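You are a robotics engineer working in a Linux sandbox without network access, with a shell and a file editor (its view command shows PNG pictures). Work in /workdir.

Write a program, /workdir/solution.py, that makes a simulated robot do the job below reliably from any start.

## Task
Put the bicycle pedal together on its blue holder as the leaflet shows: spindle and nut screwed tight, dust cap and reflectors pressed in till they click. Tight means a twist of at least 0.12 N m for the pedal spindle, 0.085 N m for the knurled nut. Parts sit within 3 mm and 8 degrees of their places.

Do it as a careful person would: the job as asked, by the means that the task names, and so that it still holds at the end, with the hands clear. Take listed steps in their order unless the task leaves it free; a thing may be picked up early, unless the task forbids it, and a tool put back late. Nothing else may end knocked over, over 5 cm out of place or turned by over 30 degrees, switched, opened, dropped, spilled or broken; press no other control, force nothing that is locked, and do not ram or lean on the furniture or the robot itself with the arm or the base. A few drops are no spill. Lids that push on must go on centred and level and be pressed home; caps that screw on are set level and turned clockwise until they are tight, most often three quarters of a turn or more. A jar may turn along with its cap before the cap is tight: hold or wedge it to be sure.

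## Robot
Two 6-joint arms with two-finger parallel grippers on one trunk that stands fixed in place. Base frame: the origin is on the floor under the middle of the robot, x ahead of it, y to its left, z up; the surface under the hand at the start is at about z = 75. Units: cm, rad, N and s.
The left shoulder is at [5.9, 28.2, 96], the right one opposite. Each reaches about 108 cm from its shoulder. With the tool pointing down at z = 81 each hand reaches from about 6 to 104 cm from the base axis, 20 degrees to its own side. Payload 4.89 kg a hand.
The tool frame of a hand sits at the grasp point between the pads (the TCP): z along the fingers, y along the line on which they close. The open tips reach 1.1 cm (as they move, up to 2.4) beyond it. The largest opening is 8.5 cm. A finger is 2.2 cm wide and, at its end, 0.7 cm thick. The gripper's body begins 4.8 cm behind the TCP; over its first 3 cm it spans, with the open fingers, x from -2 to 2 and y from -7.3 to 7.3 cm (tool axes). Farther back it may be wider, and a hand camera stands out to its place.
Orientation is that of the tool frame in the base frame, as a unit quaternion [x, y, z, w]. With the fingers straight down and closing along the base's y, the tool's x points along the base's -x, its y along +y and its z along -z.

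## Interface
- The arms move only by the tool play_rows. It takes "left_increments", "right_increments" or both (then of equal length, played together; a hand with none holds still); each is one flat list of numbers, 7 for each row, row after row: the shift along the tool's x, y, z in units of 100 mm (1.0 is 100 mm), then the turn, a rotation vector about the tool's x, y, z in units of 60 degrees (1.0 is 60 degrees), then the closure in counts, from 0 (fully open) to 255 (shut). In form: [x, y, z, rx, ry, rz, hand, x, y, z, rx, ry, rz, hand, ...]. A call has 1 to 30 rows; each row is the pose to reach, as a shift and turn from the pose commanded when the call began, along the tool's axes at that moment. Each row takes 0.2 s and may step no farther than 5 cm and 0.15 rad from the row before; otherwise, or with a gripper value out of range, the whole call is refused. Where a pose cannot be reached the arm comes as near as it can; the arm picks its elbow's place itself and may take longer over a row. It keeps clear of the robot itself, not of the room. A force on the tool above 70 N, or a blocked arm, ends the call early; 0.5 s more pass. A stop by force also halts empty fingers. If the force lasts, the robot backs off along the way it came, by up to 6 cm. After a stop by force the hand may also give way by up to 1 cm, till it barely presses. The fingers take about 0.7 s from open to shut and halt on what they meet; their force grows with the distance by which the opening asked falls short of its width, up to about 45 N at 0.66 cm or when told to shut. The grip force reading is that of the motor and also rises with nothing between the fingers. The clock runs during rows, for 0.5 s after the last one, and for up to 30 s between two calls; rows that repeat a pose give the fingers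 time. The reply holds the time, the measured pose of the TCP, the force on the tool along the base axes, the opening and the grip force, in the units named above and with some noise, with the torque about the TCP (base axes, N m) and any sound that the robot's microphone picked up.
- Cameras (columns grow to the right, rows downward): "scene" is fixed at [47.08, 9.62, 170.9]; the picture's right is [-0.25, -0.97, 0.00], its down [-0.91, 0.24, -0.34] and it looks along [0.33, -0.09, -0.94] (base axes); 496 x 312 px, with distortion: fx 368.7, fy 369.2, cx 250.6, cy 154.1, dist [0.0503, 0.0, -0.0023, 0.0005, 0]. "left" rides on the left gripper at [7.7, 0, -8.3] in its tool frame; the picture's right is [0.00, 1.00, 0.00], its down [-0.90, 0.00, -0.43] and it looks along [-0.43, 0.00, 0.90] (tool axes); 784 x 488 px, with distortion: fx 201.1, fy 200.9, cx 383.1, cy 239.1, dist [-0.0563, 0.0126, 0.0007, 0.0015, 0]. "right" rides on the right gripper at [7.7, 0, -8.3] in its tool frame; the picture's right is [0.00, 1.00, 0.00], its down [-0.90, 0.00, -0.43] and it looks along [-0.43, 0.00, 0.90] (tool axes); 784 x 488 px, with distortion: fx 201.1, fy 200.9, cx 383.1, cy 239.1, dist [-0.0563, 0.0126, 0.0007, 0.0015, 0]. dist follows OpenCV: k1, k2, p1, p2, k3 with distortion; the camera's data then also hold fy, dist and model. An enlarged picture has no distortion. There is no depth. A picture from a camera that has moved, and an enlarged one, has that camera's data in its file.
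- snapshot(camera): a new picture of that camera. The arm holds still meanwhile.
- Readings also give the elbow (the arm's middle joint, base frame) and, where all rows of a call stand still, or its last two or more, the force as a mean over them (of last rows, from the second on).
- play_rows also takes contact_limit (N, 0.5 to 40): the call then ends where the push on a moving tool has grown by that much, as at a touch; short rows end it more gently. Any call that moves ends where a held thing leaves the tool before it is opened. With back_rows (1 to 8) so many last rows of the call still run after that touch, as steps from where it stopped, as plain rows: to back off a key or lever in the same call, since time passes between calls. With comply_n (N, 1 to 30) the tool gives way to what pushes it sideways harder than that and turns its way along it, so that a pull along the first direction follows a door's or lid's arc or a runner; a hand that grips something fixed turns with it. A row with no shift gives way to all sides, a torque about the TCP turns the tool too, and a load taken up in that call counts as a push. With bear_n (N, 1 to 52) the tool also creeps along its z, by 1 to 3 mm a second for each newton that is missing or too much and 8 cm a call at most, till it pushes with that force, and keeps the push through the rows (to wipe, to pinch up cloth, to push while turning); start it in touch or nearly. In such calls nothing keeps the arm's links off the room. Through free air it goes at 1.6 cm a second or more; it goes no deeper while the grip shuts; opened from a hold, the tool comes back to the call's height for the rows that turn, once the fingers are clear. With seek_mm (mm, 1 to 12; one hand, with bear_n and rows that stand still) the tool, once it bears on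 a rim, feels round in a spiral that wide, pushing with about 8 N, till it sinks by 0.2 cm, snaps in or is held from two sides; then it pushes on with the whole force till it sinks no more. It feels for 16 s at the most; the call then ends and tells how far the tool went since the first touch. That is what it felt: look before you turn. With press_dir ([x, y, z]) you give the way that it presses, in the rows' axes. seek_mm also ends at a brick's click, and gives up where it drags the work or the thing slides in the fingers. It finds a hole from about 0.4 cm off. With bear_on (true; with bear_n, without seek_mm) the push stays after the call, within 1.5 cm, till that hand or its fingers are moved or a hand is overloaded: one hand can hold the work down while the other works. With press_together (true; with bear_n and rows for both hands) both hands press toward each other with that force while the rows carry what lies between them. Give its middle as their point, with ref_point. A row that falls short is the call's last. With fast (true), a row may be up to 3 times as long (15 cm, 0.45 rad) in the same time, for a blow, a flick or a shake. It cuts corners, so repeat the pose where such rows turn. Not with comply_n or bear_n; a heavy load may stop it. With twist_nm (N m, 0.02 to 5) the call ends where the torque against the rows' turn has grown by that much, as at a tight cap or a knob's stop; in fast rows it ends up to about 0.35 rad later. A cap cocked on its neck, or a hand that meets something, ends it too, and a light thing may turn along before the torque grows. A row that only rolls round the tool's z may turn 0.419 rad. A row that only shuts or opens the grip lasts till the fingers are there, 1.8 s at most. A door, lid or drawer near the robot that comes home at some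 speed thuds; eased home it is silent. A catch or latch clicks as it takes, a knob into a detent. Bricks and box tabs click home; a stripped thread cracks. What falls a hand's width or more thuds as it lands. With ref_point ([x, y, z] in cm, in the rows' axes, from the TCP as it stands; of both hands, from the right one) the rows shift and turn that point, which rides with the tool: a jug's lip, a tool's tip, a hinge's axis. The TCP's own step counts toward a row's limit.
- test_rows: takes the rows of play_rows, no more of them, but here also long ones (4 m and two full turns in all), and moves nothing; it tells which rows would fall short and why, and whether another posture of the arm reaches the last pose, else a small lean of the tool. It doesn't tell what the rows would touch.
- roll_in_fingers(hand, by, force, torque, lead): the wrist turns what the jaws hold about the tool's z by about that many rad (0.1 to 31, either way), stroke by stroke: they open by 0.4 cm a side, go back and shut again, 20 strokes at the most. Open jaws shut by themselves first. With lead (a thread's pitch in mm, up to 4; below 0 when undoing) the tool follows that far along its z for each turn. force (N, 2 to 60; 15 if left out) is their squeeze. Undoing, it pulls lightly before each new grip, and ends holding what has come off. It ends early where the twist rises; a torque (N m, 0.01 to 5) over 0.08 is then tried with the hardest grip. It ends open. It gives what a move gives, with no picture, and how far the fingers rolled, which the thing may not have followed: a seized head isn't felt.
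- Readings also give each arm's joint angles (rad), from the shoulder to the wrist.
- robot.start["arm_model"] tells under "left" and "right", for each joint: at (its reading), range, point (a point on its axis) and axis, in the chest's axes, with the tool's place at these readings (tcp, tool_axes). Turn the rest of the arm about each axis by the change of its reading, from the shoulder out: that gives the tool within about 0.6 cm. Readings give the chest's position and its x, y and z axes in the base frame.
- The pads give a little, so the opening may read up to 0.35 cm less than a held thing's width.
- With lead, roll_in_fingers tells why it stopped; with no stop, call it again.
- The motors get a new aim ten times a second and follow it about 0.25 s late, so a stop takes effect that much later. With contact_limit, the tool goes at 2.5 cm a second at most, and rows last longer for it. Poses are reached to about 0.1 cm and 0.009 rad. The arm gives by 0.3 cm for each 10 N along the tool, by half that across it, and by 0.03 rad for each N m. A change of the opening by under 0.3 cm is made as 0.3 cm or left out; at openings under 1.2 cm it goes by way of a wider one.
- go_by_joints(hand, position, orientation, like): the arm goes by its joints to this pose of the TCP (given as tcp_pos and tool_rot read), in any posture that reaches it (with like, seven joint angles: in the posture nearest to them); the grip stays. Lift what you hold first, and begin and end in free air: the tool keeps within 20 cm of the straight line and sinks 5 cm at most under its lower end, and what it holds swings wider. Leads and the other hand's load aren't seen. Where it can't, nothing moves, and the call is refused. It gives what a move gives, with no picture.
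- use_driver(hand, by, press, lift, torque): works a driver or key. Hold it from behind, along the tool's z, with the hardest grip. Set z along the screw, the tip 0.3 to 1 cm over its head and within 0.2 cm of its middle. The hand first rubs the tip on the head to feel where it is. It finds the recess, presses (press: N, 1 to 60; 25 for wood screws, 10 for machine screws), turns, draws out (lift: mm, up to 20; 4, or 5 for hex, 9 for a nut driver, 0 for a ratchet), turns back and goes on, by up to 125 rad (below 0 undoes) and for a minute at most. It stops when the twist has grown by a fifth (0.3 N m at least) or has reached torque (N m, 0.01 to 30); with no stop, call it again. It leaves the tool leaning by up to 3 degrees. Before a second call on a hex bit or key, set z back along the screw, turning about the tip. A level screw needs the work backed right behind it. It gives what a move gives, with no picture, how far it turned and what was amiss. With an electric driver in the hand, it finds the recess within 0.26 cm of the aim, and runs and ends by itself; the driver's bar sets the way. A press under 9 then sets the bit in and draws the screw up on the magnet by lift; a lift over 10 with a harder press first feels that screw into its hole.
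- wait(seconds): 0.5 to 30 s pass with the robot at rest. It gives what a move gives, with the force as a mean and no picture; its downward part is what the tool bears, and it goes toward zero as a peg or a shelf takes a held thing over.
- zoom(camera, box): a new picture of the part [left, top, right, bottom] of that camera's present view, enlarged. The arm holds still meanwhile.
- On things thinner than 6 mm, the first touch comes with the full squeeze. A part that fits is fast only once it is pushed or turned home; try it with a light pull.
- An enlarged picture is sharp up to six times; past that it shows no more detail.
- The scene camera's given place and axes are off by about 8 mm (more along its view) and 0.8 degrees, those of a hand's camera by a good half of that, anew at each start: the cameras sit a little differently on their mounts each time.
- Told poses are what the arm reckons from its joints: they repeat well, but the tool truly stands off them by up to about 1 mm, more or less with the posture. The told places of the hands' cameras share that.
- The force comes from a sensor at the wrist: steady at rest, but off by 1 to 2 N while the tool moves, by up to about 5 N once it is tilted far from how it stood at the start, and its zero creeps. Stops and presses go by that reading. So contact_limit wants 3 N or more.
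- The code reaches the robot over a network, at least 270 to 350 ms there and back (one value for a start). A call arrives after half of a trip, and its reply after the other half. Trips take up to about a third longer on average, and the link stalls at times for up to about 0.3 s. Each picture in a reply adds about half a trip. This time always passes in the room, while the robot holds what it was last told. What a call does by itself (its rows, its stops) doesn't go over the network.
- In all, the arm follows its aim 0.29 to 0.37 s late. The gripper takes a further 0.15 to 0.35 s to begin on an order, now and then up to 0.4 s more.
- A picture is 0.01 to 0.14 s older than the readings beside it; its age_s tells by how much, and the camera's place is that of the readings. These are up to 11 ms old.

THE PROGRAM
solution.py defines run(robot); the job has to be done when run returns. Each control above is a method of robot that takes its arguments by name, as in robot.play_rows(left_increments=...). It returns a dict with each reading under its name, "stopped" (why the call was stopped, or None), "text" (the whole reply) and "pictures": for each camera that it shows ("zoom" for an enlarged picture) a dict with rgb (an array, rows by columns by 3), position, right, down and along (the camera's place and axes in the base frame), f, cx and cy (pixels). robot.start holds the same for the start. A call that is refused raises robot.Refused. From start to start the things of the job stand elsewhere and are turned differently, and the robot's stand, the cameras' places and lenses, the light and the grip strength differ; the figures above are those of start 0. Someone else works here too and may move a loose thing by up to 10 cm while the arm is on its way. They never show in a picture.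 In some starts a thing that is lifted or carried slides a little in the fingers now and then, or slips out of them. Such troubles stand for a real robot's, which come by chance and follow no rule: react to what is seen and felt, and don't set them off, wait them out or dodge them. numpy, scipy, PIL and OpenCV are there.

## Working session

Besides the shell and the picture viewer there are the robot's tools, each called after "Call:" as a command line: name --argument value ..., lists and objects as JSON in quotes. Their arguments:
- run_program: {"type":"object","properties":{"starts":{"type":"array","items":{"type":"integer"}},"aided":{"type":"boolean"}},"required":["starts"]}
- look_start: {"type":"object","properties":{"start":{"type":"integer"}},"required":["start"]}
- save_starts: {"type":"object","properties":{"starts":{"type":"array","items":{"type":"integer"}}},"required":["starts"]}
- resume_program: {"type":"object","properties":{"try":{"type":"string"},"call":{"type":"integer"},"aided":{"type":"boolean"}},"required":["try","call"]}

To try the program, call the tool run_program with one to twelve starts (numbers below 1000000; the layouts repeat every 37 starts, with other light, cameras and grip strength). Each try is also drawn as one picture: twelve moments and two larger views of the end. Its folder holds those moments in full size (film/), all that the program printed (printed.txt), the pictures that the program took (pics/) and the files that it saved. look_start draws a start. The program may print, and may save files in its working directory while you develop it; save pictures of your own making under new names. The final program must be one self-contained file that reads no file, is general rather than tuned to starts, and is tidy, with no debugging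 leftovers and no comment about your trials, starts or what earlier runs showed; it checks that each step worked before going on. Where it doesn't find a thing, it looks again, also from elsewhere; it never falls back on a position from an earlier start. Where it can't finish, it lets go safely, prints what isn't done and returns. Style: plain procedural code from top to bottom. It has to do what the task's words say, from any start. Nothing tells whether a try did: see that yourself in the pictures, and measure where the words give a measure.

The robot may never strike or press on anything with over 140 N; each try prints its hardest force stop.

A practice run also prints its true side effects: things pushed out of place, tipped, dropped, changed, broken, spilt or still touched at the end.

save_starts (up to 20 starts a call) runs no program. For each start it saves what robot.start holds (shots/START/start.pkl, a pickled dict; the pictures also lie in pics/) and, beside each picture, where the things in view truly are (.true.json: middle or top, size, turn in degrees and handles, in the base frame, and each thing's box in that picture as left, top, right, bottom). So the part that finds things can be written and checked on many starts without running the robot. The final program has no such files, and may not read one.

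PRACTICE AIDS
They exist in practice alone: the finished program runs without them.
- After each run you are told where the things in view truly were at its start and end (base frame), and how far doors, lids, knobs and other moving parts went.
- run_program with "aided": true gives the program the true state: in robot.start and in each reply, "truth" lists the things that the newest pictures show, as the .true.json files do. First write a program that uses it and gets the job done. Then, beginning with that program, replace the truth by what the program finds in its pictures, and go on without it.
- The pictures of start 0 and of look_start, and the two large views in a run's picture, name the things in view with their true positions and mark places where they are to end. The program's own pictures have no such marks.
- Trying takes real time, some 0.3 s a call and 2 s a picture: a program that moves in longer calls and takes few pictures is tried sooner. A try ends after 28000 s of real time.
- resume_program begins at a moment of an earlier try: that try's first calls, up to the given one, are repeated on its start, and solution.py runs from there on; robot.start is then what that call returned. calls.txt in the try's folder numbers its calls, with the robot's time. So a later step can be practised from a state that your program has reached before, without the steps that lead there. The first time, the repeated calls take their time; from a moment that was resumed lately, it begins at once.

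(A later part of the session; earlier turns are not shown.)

```bash
cd /workdir && ls && wc -l src/*.py && cat build.sh && cat lg.sh
```

```text
__pycache__
build.sh
dd.py
dev
dims.py
ex1.py
ex1_0.pkl
ex1_1.pkl
ex2.py
ex3.py
ex3_0.pkl
ex3_1.pkl
ex4.py
lg.sh
mont.py
off.py
par.sh
pics
pk.py
pl1.py
prof
ref021.pkl
resume.py
runs
shots
solution.py
src
start0
t1.py
t10.py
t11.py
t12.py
t13.py
t14.py
t15.py
t2.py
t3.py
t4.py
t5.py
t6.py
t7.py
t8.py
t9.py
tab.py
vw.py
  246 src/a_base.py
  323 src/b_plan.py
  435 src/c_vision.py
   51 src/d_move.py
  223 src/e_sight.py
  455 src/f_steps.py
   69 src/x_truth.py
   35 src/z_drops.py
   21 src/z_seek.py
   15 src/z_slip.py
    1 src/z_survey.py
   30 src/z_tmp.py
 1904 total
#!/bin/bash
cd /workdir/src
F="a_base.py b_plan.py c_vision.py d_move.py e_sight.py f_steps.py"
case $1 in
 dev) cat $F x_truth.py $2 > ../solution.py;;
 final) cat $F | grep -v '#DEV$' > ../solution.py;;
esac
python3 -m py_compile ../solution.py && wc -l ../solution.py
#!/bin/bash
# lg.sh RUN [from-pattern] [n]
sed -n "/${2:-#0 }/,\$p" runs/$1/log.txt | grep -v 'hunt\|stroke\|twist \|calibr\| tower \|   truth\| hex \| press ' | sed 's/np.True_/T/;s/np.False_/F/;s/the commanded pose is now.*//;s/0000[0-9]*//g;s/  */ /g;s/[()]//g' | cut -c1-170 | head -${3:-40}
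```

```bash
cd /workdir && cat src/a_base.py src/b_plan.py
```

```text
"""Puts the bicycle pedal together on its blue holder. Units: cm, N, N m and degrees."""
import cv2
import numpy as np
from scipy.ndimage import map_coordinates
from scipy.optimize import least_squares
from scipy.spatial.transform import Rotation


# ---------------------------------------------------------------- the kit

def prism(corners, z0, z1, colour):
    points = np.array([(x, y, z) for x, y in corners for z in (z0, z1)], float)
    return {'corners': np.array(corners, float), 'z': (z0, z1), 'points': points, 'colour': colour}


def block(x0, x1, y0, y1, z0, z1, colour):
    (x0, x1), (y0, y1) = sorted((x0, x1)), sorted((y0, y1))
    return prism([(x0, y0), (x1, y0), (x1, y1), (x0, y1)], z0, z1, colour)


def polygon(radius, sides):
    angles = np.arange(sides) * 2 * np.pi / sides
    return radius * np.c_[np.cos(angles), np.sin(angles)]


def tube(radius, bore, z0, z1, colour):
    return dict(prism(polygon(radius, 16), z0, z1, colour), radius=radius, bore=bore)


def blunt(piece):
    """A piece whose own edges are of no use in pictures."""
    return dict(piece, blunt=True)


def ring_shape(radius, bore, top, band, colour):
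    """A ring that mirrors its surroundings, except for a band on each face."""
    return [blunt(tube(radius, bore, 0.02, top - 0.02, 'steel')), tube(*band, top - 0.01, top, colour),
            tube(*band, 0, 0.01, colour)]


def body_shape():
    shape = [tube(1.385, 1.0, 0, 6.1, 'black')]
    for s in (-1, 1):
        shape += [block(1.2 * s, 3.8 * s, -0.775, 0.775, 0.39, 1.19, 'black'),
                  block(1.2 * s, 3.8 * s, -0.775, 0.775, 4.91, 5.72, 'black'),
                  block(3.8 * s, 4.1 * s, -1.14, 1.14, 0.3, 5.78, 'steel'),
                  block(4.1 * s, 4.92 * s, 0.87, 1.14, 0.3, 4.81, 'steel'),
                  block(4.1 * s, 4.92 * s, -1.14, -0.87, 0.3, 4.81, 'steel'),
                  block(4.1 * s, 4.92 * s, -0.87, 0.87, 0.3, 0.8, 'steel')]
    return shape


PLATE = block(-3.97, 3.97, -5.47, 5.47, 1.88, 1.93, 'blue')
FENCE = [blunt(block(-5.25, 5.25, -3.3, 3.3, 0, 0.9, 'steel')), blunt(block(-2.4, 2.4, -6.75, 6.75, 0, 0.9, 'steel'))]
# Each shape stands on the origin of its own frame, with z up.
SHAPE = {
    'holder': [blunt(block(-3.97, 3.97, -5.47, 5.47, 0, 1.88, 'blue')), PLATE, *FENCE,
               blunt(tube(1.7, 0.65, 1.9, 3.58, 'blue')), tube(1.705, 0, 3.58, 3.6, 'steel')],
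    'spindle': [blunt(tube(0.7, 0, 0, 1.2, 'steel')), prism(polygon(1.13, 6), 1.19, 2.37, 'black'),
                tube(0.6, 0, 2.38, 3.4, 'steel'), tube(0.395, 0, 3.41, 9.2, 'steel'),
                tube(0.385, 0, 9.21, 10.22, 'grey'), tube(0.305, 0, 10.23, 10.45, 'grey')],
    'seal': [tube(1.129, 0.66, 0.01, 0.38, 'red')],
    'large bearing': ring_shape(1.1, 0.62, 0.8, (0.991, 0.76), 'blue'),
    'sleeve': [tube(0.682, 0.43, 0.03, 4.96, 'yellow')],
    'body': body_shape(),
    'small bearing': ring_shape(0.9, 0.42, 0.8, (0.786, 0.563), 'yellow'),
    'nut': ring_shape(0.82, 0.42, 0.87, (0.81, 0.426), 'grey'),
    'cap': [tube(1.28, 1.02, 0, 1.71, 'black'), tube(1.09, 0, 1.72, 1.97, 'black')],
    'reflector': [block(-0.29, 0.29, -0.8, 0.8, 0, 1.35, 'orange'), block(-0.29, 0.29, -0.8, 0.8, 1.35, 4.98, 'orange')],
}
# The pegs and blocks that hold some parts clear of the board, in those parts' frames.
STAND = {
    'spindle': [block(-2, 2, -2, 2, -0.6, 1.18, 'steel')],
    'seal': [tube(0.85, 0, -1.0, -0.01, 'steel'), tube(0.58, 0, 0, 0.5, 'steel')],
    'large bearing': [tube(0.85, 0, -0.8, -0.01, 'steel'), tube(0.52, 0, 0, 0.7, 'steel')],
    'small bearing': [tube(0.62, 0, -0.8, -0.01, 'steel'), tube(0.33, 0, 0, 0.7, 'steel')],
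    'nut': [tube(0.62, 0, -0.6, -0.01, 'steel'), tube(0.33, 0, 0, 0.6, 'steel')],
    'reflector': [block(-1.1, 1.1, -2.5, 2.5, -0.4, 1.34, 'steel')],
}
# The turn after which a shape that is not round looks the same, and the parts whose two ends differ.
SYMMETRY = {'holder': 180, 'body': 180, 'reflector': 180, 'spindle': 60}
ONE_WAY_UP = ('spindle', 'body', 'cap')
PARTS = ('seal', 'large bearing', 'reflector 1', 'reflector 2', 'sleeve', 'small bearing', 'cap', 'spindle', 'body', 'nut')
WIDTH = {'spindle': 0.8, 'seal': 2.3, 'large bearing': 2.2, 'sleeve': 1.4, 'body': 2.8,
         'small bearing': 1.8, 'nut': 1.7, 'cap': 2.6, 'reflector': 0.6}
# Height of each part's foot above the holder's foot once it is home.
SEAT = {'spindle': 2.4, 'seal': 4.8, 'large bearing': 5.2, 'sleeve': 6.0, 'body': 5.3,
        'small bearing': 10.95, 'nut': 11.85, 'cap': 11.4, 'reflector': 6.1}
BOSS_TOP, SPINDLE_TOP, SLOT_OUT, PITCH = 3.6, 12.9, 4.45, 0.125
# The board's half length, half width and thickness, and how far behind its middle the leaflet stands.
TABLE, BOARD, LEAFLET = 75.0, np.array([16.5, 41.0, 1.2]), 18.5
UP = np.array([0.0, 0.0, 1.0])

S = {}


class Trouble(Exception):
    """The job cannot go on."""


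def kind(name):
    return name.rstrip(' 12')


def height(name):
    return max(piece['z'][1] for piece in SHAPE[kind(name)])


def spin(degrees, axis=UP):
    return Rotation.from_rotvec(np.radians(degrees) * np.asarray(axis, float)).as_matrix()


def heading(vector):
    return np.degrees(np.arctan2(vector[1], vector[0]))


def wrap(degrees, period=360):
    return (degrees + period / 2) % period - period / 2


def hull(shape):
    return np.vstack([piece['points'] for piece in shape])


def depth_below(name, Q):
    """How far a part with these axes reaches below its origin."""
    return -(hull(SHAPE[kind(name)]) @ Q[2]).min()


def end_for_end(name, p, Q):
    return p + Q[:, 2] * height(name), Q * [1, -1, -1]


def swung(start, end):
    """The least turn that takes one direction to another."""
    return Rotation.align_vectors([end], [start])[0].as_matrix()


# ---------------------------------------------------------------- moving the arms

SIDE = {'left': 1, 'right': -1}


def call(control, **arguments):
    reply = getattr(S['robot'], control)(**arguments)
    if 'left_tcp_pos' in reply:
        S['reply'] = reply
    log_call(control, arguments, reply)  #DEV
    return reply


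def tool_axes(az, tilt):
    """Fingers down, leaning by tilt towards the heading az; they close along a level line."""
    a, t = np.radians(az), np.radians(tilt)
    ca, sa, ct, st = np.cos(a), np.sin(a), np.cos(t), np.sin(t)
    return np.array([[-ca * ct, -sa, ca * st], [-sa * ct, ca, sa * st], [-st, 0, -ct]])


def pose(hand):
    reply = S['reply']
    return np.array(reply[hand + '_tcp_pos'], float), Rotation.from_quat(reply[hand + '_tool_rot']).as_matrix()


def angles(hand):
    R = pose(hand)[1]
    return wrap(heading(R[:, 1]) - 90), np.degrees(np.arctan2(-R[2, 0], -R[2, 2]))


def opening(hand):
    return S['reply'][hand + '_grip_width']


def play(hand, rows, **options):
    """Plays rows of (shift in cm, rotation vector in rad), both in the tool's axes."""
    closure = float(np.clip(255 * (1 - S['gap'][hand] / 8.5), 0, 255))
    flat = [float(v) for shift, turn in rows for v in (*np.divide(shift, 10), *np.multiply(turn, 3 / np.pi), closure)]
    return call('play_rows', **{hand + '_increments': flat}, **options)


def jaws(hand, gap, rows=1):
    S['gap'][hand] = gap
    return play(hand, [(np.zeros(3), np.zeros(3))] * rows)


def go(hand, point, az, tilt, spot=(0, 0, 0), step=4.0, **options):
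    """Takes a spot of the tool along a straight line to a point; True if nothing stopped it."""
    while True:
        p0, R0 = pose(hand)
        az0, tilt0 = angles(hand)
        start = p0 + R0 @ spot
        way = np.asarray(point) - start
        swing = np.hypot(az - az0, tilt - tilt0)
        count = int(max(1, np.ceil((np.linalg.norm(way) + np.radians(swing) * np.linalg.norm(spot)) / step),
                        np.ceil(swing / 7)))
        askew = Rotation.from_matrix(tool_axes(az0, tilt0).T @ R0).as_rotvec()
        count = max(count, int(np.ceil(np.linalg.norm(askew) / 0.02)))
        rows = []
        for share in np.arange(1, min(count, 24) + 1) / count:
            R = tool_axes(az0 + share * (az - az0), tilt0 + share * (tilt - tilt0))
            R = R @ Rotation.from_rotvec((1 - share) * askew).as_matrix()
            rows.append((R0.T @ (start + share * way - R @ spot - p0), Rotation.from_matrix(R0.T @ R).as_rotvec()))
        reply = play(hand, rows, **options)
        if S['held'] is None and 'left the tool' in (reply['stopped'] or ''):
            continue
        if reply['stopped'] or 'out of reach' in reply['text']:
            return False
        if count <= 24:
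            return True


def shift(hand, way, step=3.0, **options):
    """Shifts the tool without turning it; True if nothing stopped it."""
    way = pose(hand)[1].T @ way
    count = int(np.clip(np.ceil(np.linalg.norm(way) / step), 1, 30))
    return not play(hand, [(way * i / count, np.zeros(3)) for i in range(1, count + 1)], **options)['stopped']


def rise(hand, z):
    """Straight up to z. After a push the arm first has to unbend, so this may take two goes."""
    for _ in range(3):
        if z - pose(hand)[0][2] > 0.3:
            shift(hand, UP * (z - pose(hand)[0][2]))


def bear(hand, force, rows=8, **options):
    down = [float(v) for v in pose(hand)[1].T @ -UP]
    return play(hand, [(np.zeros(3), np.zeros(3))] * rows, bear_n=force, press_dir=down, **options)


def turn(hand, centre, degrees, lead=0.0, rest=0, step=20, **options):
    """Turns the tool about the upright line through centre; it rises by lead for each turn to the left."""
    p, R = pose(hand)
    axis = R.T @ UP
    count = int(np.ceil(abs(degrees) / (step if axis[2] < -0.9999 else min(step, 8))))
    rows = [(axis * lead * a / 360, axis * np.radians(a)) for a in np.arange(1, count + 1) * degrees / count]
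    if 'bear_n' in options:
        options['press_dir'] = [float(v) for v in -axis]
    point = [float(v) for v in R.T @ ([centre[0], centre[1], p[2]] - p)]
    return play(hand, (rows + rows[-1:] * rest)[:30], ref_point=point, **options)


def twist_on(hand, centre):
    """The twist that the hand feels about the upright line through centre."""
    arm = (pose(hand)[0] - centre) / 100
    force = S['reply'][hand + '_force']
    return S['reply'][hand + '_moment'][2] + arm[0] * force[1] - arm[1] * force[0]


# ---------------------------------------------------------------- reach and room

CELL = 0.25
AZIMUTHS = np.arange(-150, 151, 10.0)
TILTS = (0, 3, 6, 10, 15, 20, 25, 30, 35, 40, 45, 50, 55, 60)


def slack(hand, p, R):
    """How much further the arm could stretch in this pose; below 0 it is out of reach."""
    wrist = p - 24.2 * R[:, 2] - [6, 42 * SIDE[hand], 96]
    swing = np.arctan2(wrist[1], wrist[0]) + SIDE[hand] * np.arcsin(13.4 / max(np.hypot(*wrist[:2]), 14))
    across = np.array([-np.sin(swing), np.cos(swing), 0])
    link = np.cross(R[:, 2], across)
    if np.linalg.norm(link) < 0.4:
        return -9.0
    link /= np.linalg.norm(link)
    if abs(np.arctan2(link @ R[:, 1], -link @ R[:, 0])) > 2.95:
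        return -9.0
    wrist -= 10 * link
    return 80.8 - np.linalg.norm(wrist - across * (wrist @ across))


def tip_reach(gap):
    """How far the fingertips reach beyond the TCP at this opening."""
    return np.sqrt(5.7 ** 2 - (gap / 2 - 0.6) ** 2) - 3.3


def gripper_shape(gap):
    y, tip = gap / 2, tip_reach(gap)
    shape = [block(-2, 2, -3.8, 3.8, -7.8, -4.8, 'robot'), block(-3.8, 3.8, -3.8, 3.8, -18, -7.8, 'robot'),
             block(-5.4, -3.2, -1.6, 1.6, -12.3, -8.2, 'robot')]
    for s in (-1, 1):
        shape += [block(-1.1, 1.1, y * s, (y + 0.72) * s, tip - 3.75, tip, 'robot'),
                  block(-0.9, 0.9, (y + 0.7) * s, (y + 1.3) * s, tip - 4.7, tip - 0.65, 'robot'),
                  block(-1.8, 1.8, y * s, min(y + 3.6, 7.3) * s, tip - 6.2, tip - 4.3, 'robot'),
                  block(-1.8, 1.8, y * s, min(y + 4.9, 7.3) * s, -5.5, tip - 6.2, 'robot'),
                  block(-2, 2, 3 * s, 7.2 * s, -10, -5.5, 'robot')]
    return shape + [block(3.8, 10, -1.6, 1.6, -12, -8.2, 'robot')]


def gripper_points(gap):
    """Points all over the gripper and its camera, in the tool's frame."""
    key = round(gap, 1)
    if key not in S['hulls']:
        points = []
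        for piece in gripper_shape(key):
            low, high = piece['points'].min(0), piece['points'].max(0)
            spacing = 0.5 if high[2] > 0 else 1.0
            ticks = [np.linspace(a, b, int(np.ceil((b - a) / spacing)) + 1) for a, b in zip(low, high)]
            grid = np.stack(np.meshgrid(*ticks), -1).reshape(-1, 3)
            points.append(grid[((grid == low) | (grid == high)).any(1)])
        S['hulls'][key] = np.vstack(points)
    return S['hulls'][key]


def carrier(name):
    """The frame in which a fitted part keeps its place: the reflectors turn with the body."""
    return (S['holder'][0], placed('body')[1]) if kind(name) == 'reflector' else S['holder']


def placed(name):
    """Where a part is that has been fitted on the holder."""
    p, Q = carrier(name)
    offset, axes = S['fitted'][name]
    return p + Q @ offset, Q @ axes


def stand_of(name, p, Q):
    """The peg or block that a loose part rests on, if it does."""
    raised = name not in S['last seen'] and p[2] > S['holder'][0][2] + 0.22
    return [blunt(piece) for piece in STAND.get(kind(name), []) if raised]


def scenery(without=()):
    """Everything known on the board, as (shape, place, axes); the holder comes first."""
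    things = ([(SHAPE['holder'], *S['holder'])] if S['holder'] else []) + list(S['stands'].values())
    things += [(SHAPE[kind(n)], *placed(n)) for n in S['fitted'] if n not in without]
    return things + [(SHAPE[kind(n)] + stand_of(n, *where), *where) for n, where in S['loose'].items() if n not in without]


def relief(without=()):
    """Height maps of the board and what stands on it, widened by a narrow and by a roomy margin."""
    p, Q = S['holder']
    origin = p[:2] - [45, 70]
    cells = np.stack(np.meshgrid(np.arange(0, 90, CELL), np.arange(0, 140, CELL)), -1) + origin
    local = (cells - p[:2]) @ Q[:2, :2]
    heights = min(S['board'].values(), default=p[2]) - BOARD[2] * (np.abs(local) > BOARD[:2]).any(-1)
    leaflet = np.minimum(p[2] + 2.2 * (local[..., 0] - LEAFLET), p[2] + 27)
    heights = np.maximum(heights, leaflet).astype(np.float32)
    for shape, place, axes in scenery(without):
        for piece in shape:
            corners = piece['points'] @ axes.T + place
            mask = np.zeros(heights.shape, np.uint8)
            cv2.fillConvexPoly(mask, cv2.convexHull(np.rint((corners[:, :2] - origin) / CELL).astype(np.int32)), 1)
            heights[mask > 0] = np.maximum(heights[mask > 0], corners[:, 2].max())
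    discs = [cv2.getStructuringElement(cv2.MORPH_ELLIPSE, (n, n)) for n in (3, 9)]
    return origin, [cv2.dilate(heights, disc) for disc in discs]


def crowding(land, p, R, gap):
    """0 where the gripper can come straight down to this pose with room to spare, more if it is tight."""
    origin, (narrow, roomy) = land
    points = gripper_points(gap) @ R.T + p
    column, row = np.clip(np.rint((points[:, :2] - origin) / CELL).astype(int), 0, np.array(narrow.shape[::-1]) - 1).T
    upper = gripper_points(gap)[:, 2] < -1.5
    if (points[:, 2] - narrow[row, column] - 0.15 * upper).min() < -0.05:
        return np.inf
    return 12.0 * ((points[:, 2] - roomy[row, column] - 0.8 * upper).min() < 0.1)


def reach_below(R, load=None):
    """How far the gripper and its load, given as (name, foot, axes) in the tool's frame, reach below the TCP."""
    name, foot, axes = load or (None, None, None)
    return max(-(gripper_points(3.0) @ R[2]).min(), depth_below(name, R @ axes) - R[2] @ foot if load else 0)


def travel_height(R, load=None):
    """TCP height at which the gripper and its load pass over everything, also over parts that are not mapped."""
    load = load or S['held'] and S['held'][1:]
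    carried = [load[0]] if load else []
    tops = [(hull(shape) @ Q[2]).max() + p[2] for shape, p, Q in scenery(carried)]
    if set(PARTS) - {*S['loose'], *S['fitted'], *carried}:
        tops.append(TABLE + BOARD[2] + 12)
    return max(tops) + 1.2 + reach_below(R, load)


def pose_cost(hand, land, p, R, gap, z_high):
    """What it costs to come down from z_high to this pose; infinite if that cannot be done."""
    spare = min(slack(hand, p, R), slack(hand, np.r_[p[:2], max(z_high, p[2])], R) + 0.3)
    if spare < 0:
        return np.inf
    return 4 * max(0.0, 1.2 - spare) + crowding(land, p, R, gap)


def best_stance(point, spot, gap, tilts, azimuths=AZIMUTHS, without=(), hands=SIDE):
    """The hand and lean with which a spot of the tool is best brought to a point."""
    land, best = relief(without), (np.inf,)
    for tilt in tilts:
        z_high = travel_height(tool_axes(0, tilt))
        for hand in hands:
            for az in azimuths:
                cost = abs(tilt - tilts[0]) + 0.02 * abs(az) + 2 * (hand != S['busy'])
                if cost < best[0]:
                    R = tool_axes(az, tilt)
                    cost += pose_cost(hand, land, point - R @ spot(tilt), R, gap, z_high)
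                    best = min(best, (cost, hand, az, tilt), key=lambda option: option[0])
    return best[1:] if np.isfinite(best[0]) else None


# For each part: how far from its foot it is taken when it stands and when it has fallen, that point's place
# along the fingers, and the least lean with which the spindle's tip stays clear of the palm.
GRASP = {'spindle': ([9.0], [6.5, 8.5, 4.8], 0.9, 0), 'seal': ([0.2], [0.2], 1.9, 25),
         'large bearing': ([0.4, 0.6], [0.4], 1.9, 20), 'sleeve': ([4.0], [3.6, 2.5], 1.2, 0),
         'body': ([5.1], [3.05], 1.4, 0), 'small bearing': ([0.45, 0.6], [0.4], 2.0, 0), 'nut': ([0.6], [0.45], 2.0, 0),
         'cap': ([1.25], [1.0], 1.8, 0), 'reflector': ([4.3], [4.2], 1.8, 0)}
# Height of the foot at which the hand lets a part go, where that is above its seat.
LET_GO = {'spindle': 3.1, 'small bearing': 12.0, 'nut': 12.5, 'reflector': 7.8}


def goal_of(name):
    """Where a part belongs."""
    p, Q = S['holder']
    if kind(name) != 'reflector':
        return p + UP * SEAT[name], Q @ spin(90)
    hub, Q = placed('body')
    return np.r_[hub[:2], p[2] + SEAT['reflector']] + Q[:, 0] * SLOT_OUT * S['slots'][0], Q


def lean_for(axes):
    """The tool's lean at which a part with these axes in the tool's frame is upright."""
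    return np.degrees(np.arctan2(-axes[0, 2], -axes[2, 2]))


def gripped(name, axes):
    """What the closing jaws make of a part with these axes in the tool's frame: (its new axes, its width)."""
    if kind(name) == 'reflector':
        face = np.abs(axes[1, :2]).argmax()
        return swung(axes[:, face] * np.sign(axes[1, face]), [0, 1, 0]) @ axes, (0.6, 1.6)[face]
    return swung([1e-9, 1, 0] - axes[:, 2] * axes[1, 2], [0, 1, 0]) @ axes, WIDTH[name]


def arrival(hand, load, gap, land):
    """The best way, as (cost, az, tilt), to set a load on its place."""
    name, foot, axes = load
    tilt = lean_for(axes)
    if not GRASP[kind(name)][3] - 4 < abs(tilt) < 61:
        return np.inf, 0, 0
    p, Q = goal_of(name)
    p[2] = S['holder'][0][2] + LET_GO.get(kind(name), SEAT[kind(name)])
    level = tool_axes(0, tilt)
    z_high = travel_height(level, load)
    ends = {} if kind(name) == 'reflector' else dict.fromkeys(AZIMUTHS, 15 * (name == 'body'))
    if kind(name) in ('body', 'reflector'):
        ends.update(dict.fromkeys(wrap(heading(Q[:, 0]) - heading(level @ axes[:, 0]) + np.array([0, 180])), 0))
    costs = {}
    for az, extra in ends.items():
        R = tool_axes(az, tilt)
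        costs[az] = pose_cost(hand, land, p - R @ foot, R, gap, z_high) + 0.02 * abs(az) + extra if abs(az) <= 150 else np.inf
    if name in ('spindle', 'large bearing', 'small bearing', 'nut'):
        costs = {az: max(costs.get(az - a, np.inf) for a in range(0, 61, 10)) for az in costs}
    az = min(costs, key=costs.get)
    return costs[az] + 2 * max(0, abs(tilt) - 45), az, tilt


def stopover(axes):
    """The (cost, tilt) of setting a load down to take it anew: upright if that can be done, else on its side."""
    ways = [(cost, wrap(lean_for(axes) + a)) for cost, a in ((150, 0), (220, 90), (220, -90), (300, 180))]
    return min(way for way in ways if abs(way[1]) < 46)


def tower_relief(name):
    """The height maps for fitting a part; what it is threaded onto or slid into is left out."""
    close = {'nut': ['spindle', 'small bearing'], 'cap': ['spindle', 'nut'], 'small bearing': ['spindle'],
             'reflector': ['body']}
    return relief([name, *close.get(kind(name), S['fitted'])])


def approaches(name, Q):
    """Headings from which the jaws can take a part, as (cost, az, how far they turn it in closing, least gap)."""
    square = [heading(axis) + a for axis in Q.T if abs(axis[2]) < 0.999 for a in (0, 90, 180, 270)]
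    for az in {round(wrap(az), 3) for az in [*AZIMUTHS, *square] if abs(wrap(az)) <= 150}:
        axes = tool_axes(az, 0).T @ Q
        aligned, width = gripped(name, axes)
        skew = Rotation.from_matrix(aligned @ axes.T).magnitude()
        cost = 0.02 * abs(az) + 150 * skew + 30 * (width > WIDTH[kind(name)])
        if name == 'body':
            across = np.degrees(np.arccos(min(1, abs(axes[1, 1]))))
            through_windows = across > 70 and abs(Q[2, 2]) < 0.8
            cost += np.inf if skew > 0.2 else 0 if through_windows else 0.2 * across if across < 31 else np.inf
        if skew < 0.72 and np.isfinite(cost):
            yield cost, az, skew, width / np.cos(skew) + min(2.2, height(name)) * np.tan(skew)


def low_spots(name, tilt):
    """Spots towards the pads' lowest corner for a part that lies low, as (cost, spot); short parts must stay farther in."""
    farthest = 0.9 if height(name) > 4 else 0.55
    return [(55 - 40 * inset, np.array([np.clip(tilt / 25, -1, 1) * min(1.1 - inset, farthest), 0, 2.38 - inset]))
            for inset in ((0.4,) if name == 'body' else (0.8, 0.55, 0.4, 0.2))]


def grasps(name):
    """Ways to take a part, cheapest first: (cost, whether it is then held true, its pose, up, az, tilt, spot, gap)."""
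    p, Q = S['loose'][name]
    upright, level = Q[2, 2] > 0.999, settled(S['busy'], name, p, Q) is not None
    standing_ups, fallen_ups, along, _ = GRASP[kind(name)]
    ends = [(p, Q), end_for_end(name, p, Q)][:1 + (Q[2, 2] < 0.9 and name not in ONE_WAY_UP)]
    ways = []
    for where in ends:
        for cost, az, skew, gap in approaches(name, where[1]):
            for tilt in TILTS + (-15, -30, -40, -45, -50, -60) * (not upright):
                failures = sum(abs(wrap(az - a)) < 25 and abs(tilt - t) < 12 for a, t in S['failed'])
                spots = [(0, np.array([0, 0, along]))] * int(upright) + low_spots(name, tilt)
                ways += [(cost + abs(tilt) + 60 * failures + extra + 20 * i + 8 * j, level and skew < 0.02, where,
                          up, az, tilt, spot, gap + spare)
                         for extra, spot in spots for i, up in enumerate(standing_ups if upright else fallen_ups)
                         for j, spare in enumerate((1.2, 0.6))]
    return sorted(ways, key=lambda way: way[0])


def plan_carry(name):
    """Chooses the hand and the grasp with which a part is best brought to its place, if need be with a stopover."""
    here, there = relief([name]), tower_relief(name)
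    best, arrivals = (np.inf, None), {}
    for cost, true, (p, Q), up, az, tilt, spot, gap in grasps(name):
        if cost >= best[0]:
            break
        R = tool_axes(az, tilt)
        tcp = p + Q[:, 2] * up - R @ spot
        load = name, R.T @ (p - tcp), R.T @ Q
        for hand in [hand for hand in SIDE if slack(hand, tcp, R) > 0]:
            total = cost + 2 * (hand != S['busy']) + pose_cost(hand, here, tcp, R, gap, travel_height(R, load))
            key = hand, *np.round([gap, lean_for(load[2]), *load[1], *load[2][:, 0] * (kind(name) in ('body', 'reflector'))], 2)
            if total < best[0] and true and key not in arrivals:
                arrivals[key] = arrival(hand, load, gap, there)[0]
            onward = min(arrivals.get(key, np.inf) if true else np.inf, stopover(load[2])[0])
            if total + onward < best[0]:
                best = total + onward, (hand, onward < 150, (p, Q), up, az, tilt, spot, gap)
    return best[1]


def plan_stopover(hand, load, gap):
    """The (TCP, az, tilt) at which a load is just above a free place on the near edge of the board, or None.

    The seal goes back on its peg: it is too thin to be taken off the board with a leaning hand.
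    """
    name, foot, axes = load
    p, Q = S['holder']
    land, tilt, best = relief(), stopover(axes)[1], (np.inf, None)
    taken = np.vstack([hull(shape) @ turned.T + place for shape, place, turned in scenery()])[:, :2]
    places = [(0.2 * abs(y), p + Q @ [-11, y, 0]) for y in range(-32, 33, 2)]
    places = [(cost + 8 * max(0, 9 - np.linalg.norm(taken - place[:2], axis=1).min()), place) for cost, place in places]
    if name == 'seal' and name in S['stands'] and abs(lean_for(axes) - tilt) < 1:
        places.append((-50, S['stands'][name][1]))
    below, z_high = reach_below(tool_axes(0, tilt), load), travel_height(tool_axes(0, tilt), load)
    for cost, place in places:
        for az in AZIMUTHS:
            R = tool_axes(az, tilt)
            tcp = np.r_[(place - R @ (foot + axes[:, 2] * height(name) / 2))[:2], place[2] + below + 0.5]
            total = cost + 0.3 * abs(abs(az) - 90)
            if total < best[0]:
                total += pose_cost(hand, land, tcp, R, gap, z_high)
                best = min(best, (total, (tcp, az, tilt)), key=lambda way: way[0])
    return best[1]


def plan_strokes(point, spot, gap, tilts, without):
    """The hand, the lean and the widest sweep of headings for turning something about an upright line."""
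    land, best = relief(without), (-np.inf, None)
    for hand in SIDE:
        for tilt in tilts:
            run = []
            for az in AZIMUTHS:
                R = tool_axes(az, tilt)
                p = point - R @ spot(tilt)
                free = np.isfinite(pose_cost(hand, land, p, R, gap, p[2] + 2))
                run = run + [az] if free else []
                if len(run) > 3:
                    worth = min(len(run), 25) - 0.2 * tilt + 2 * (hand == S['busy'])
                    if worth > best[0]:
                        best = worth, (hand, tilt, run[-1], run[max(0, len(run) - 25)])
    return best[1]
```

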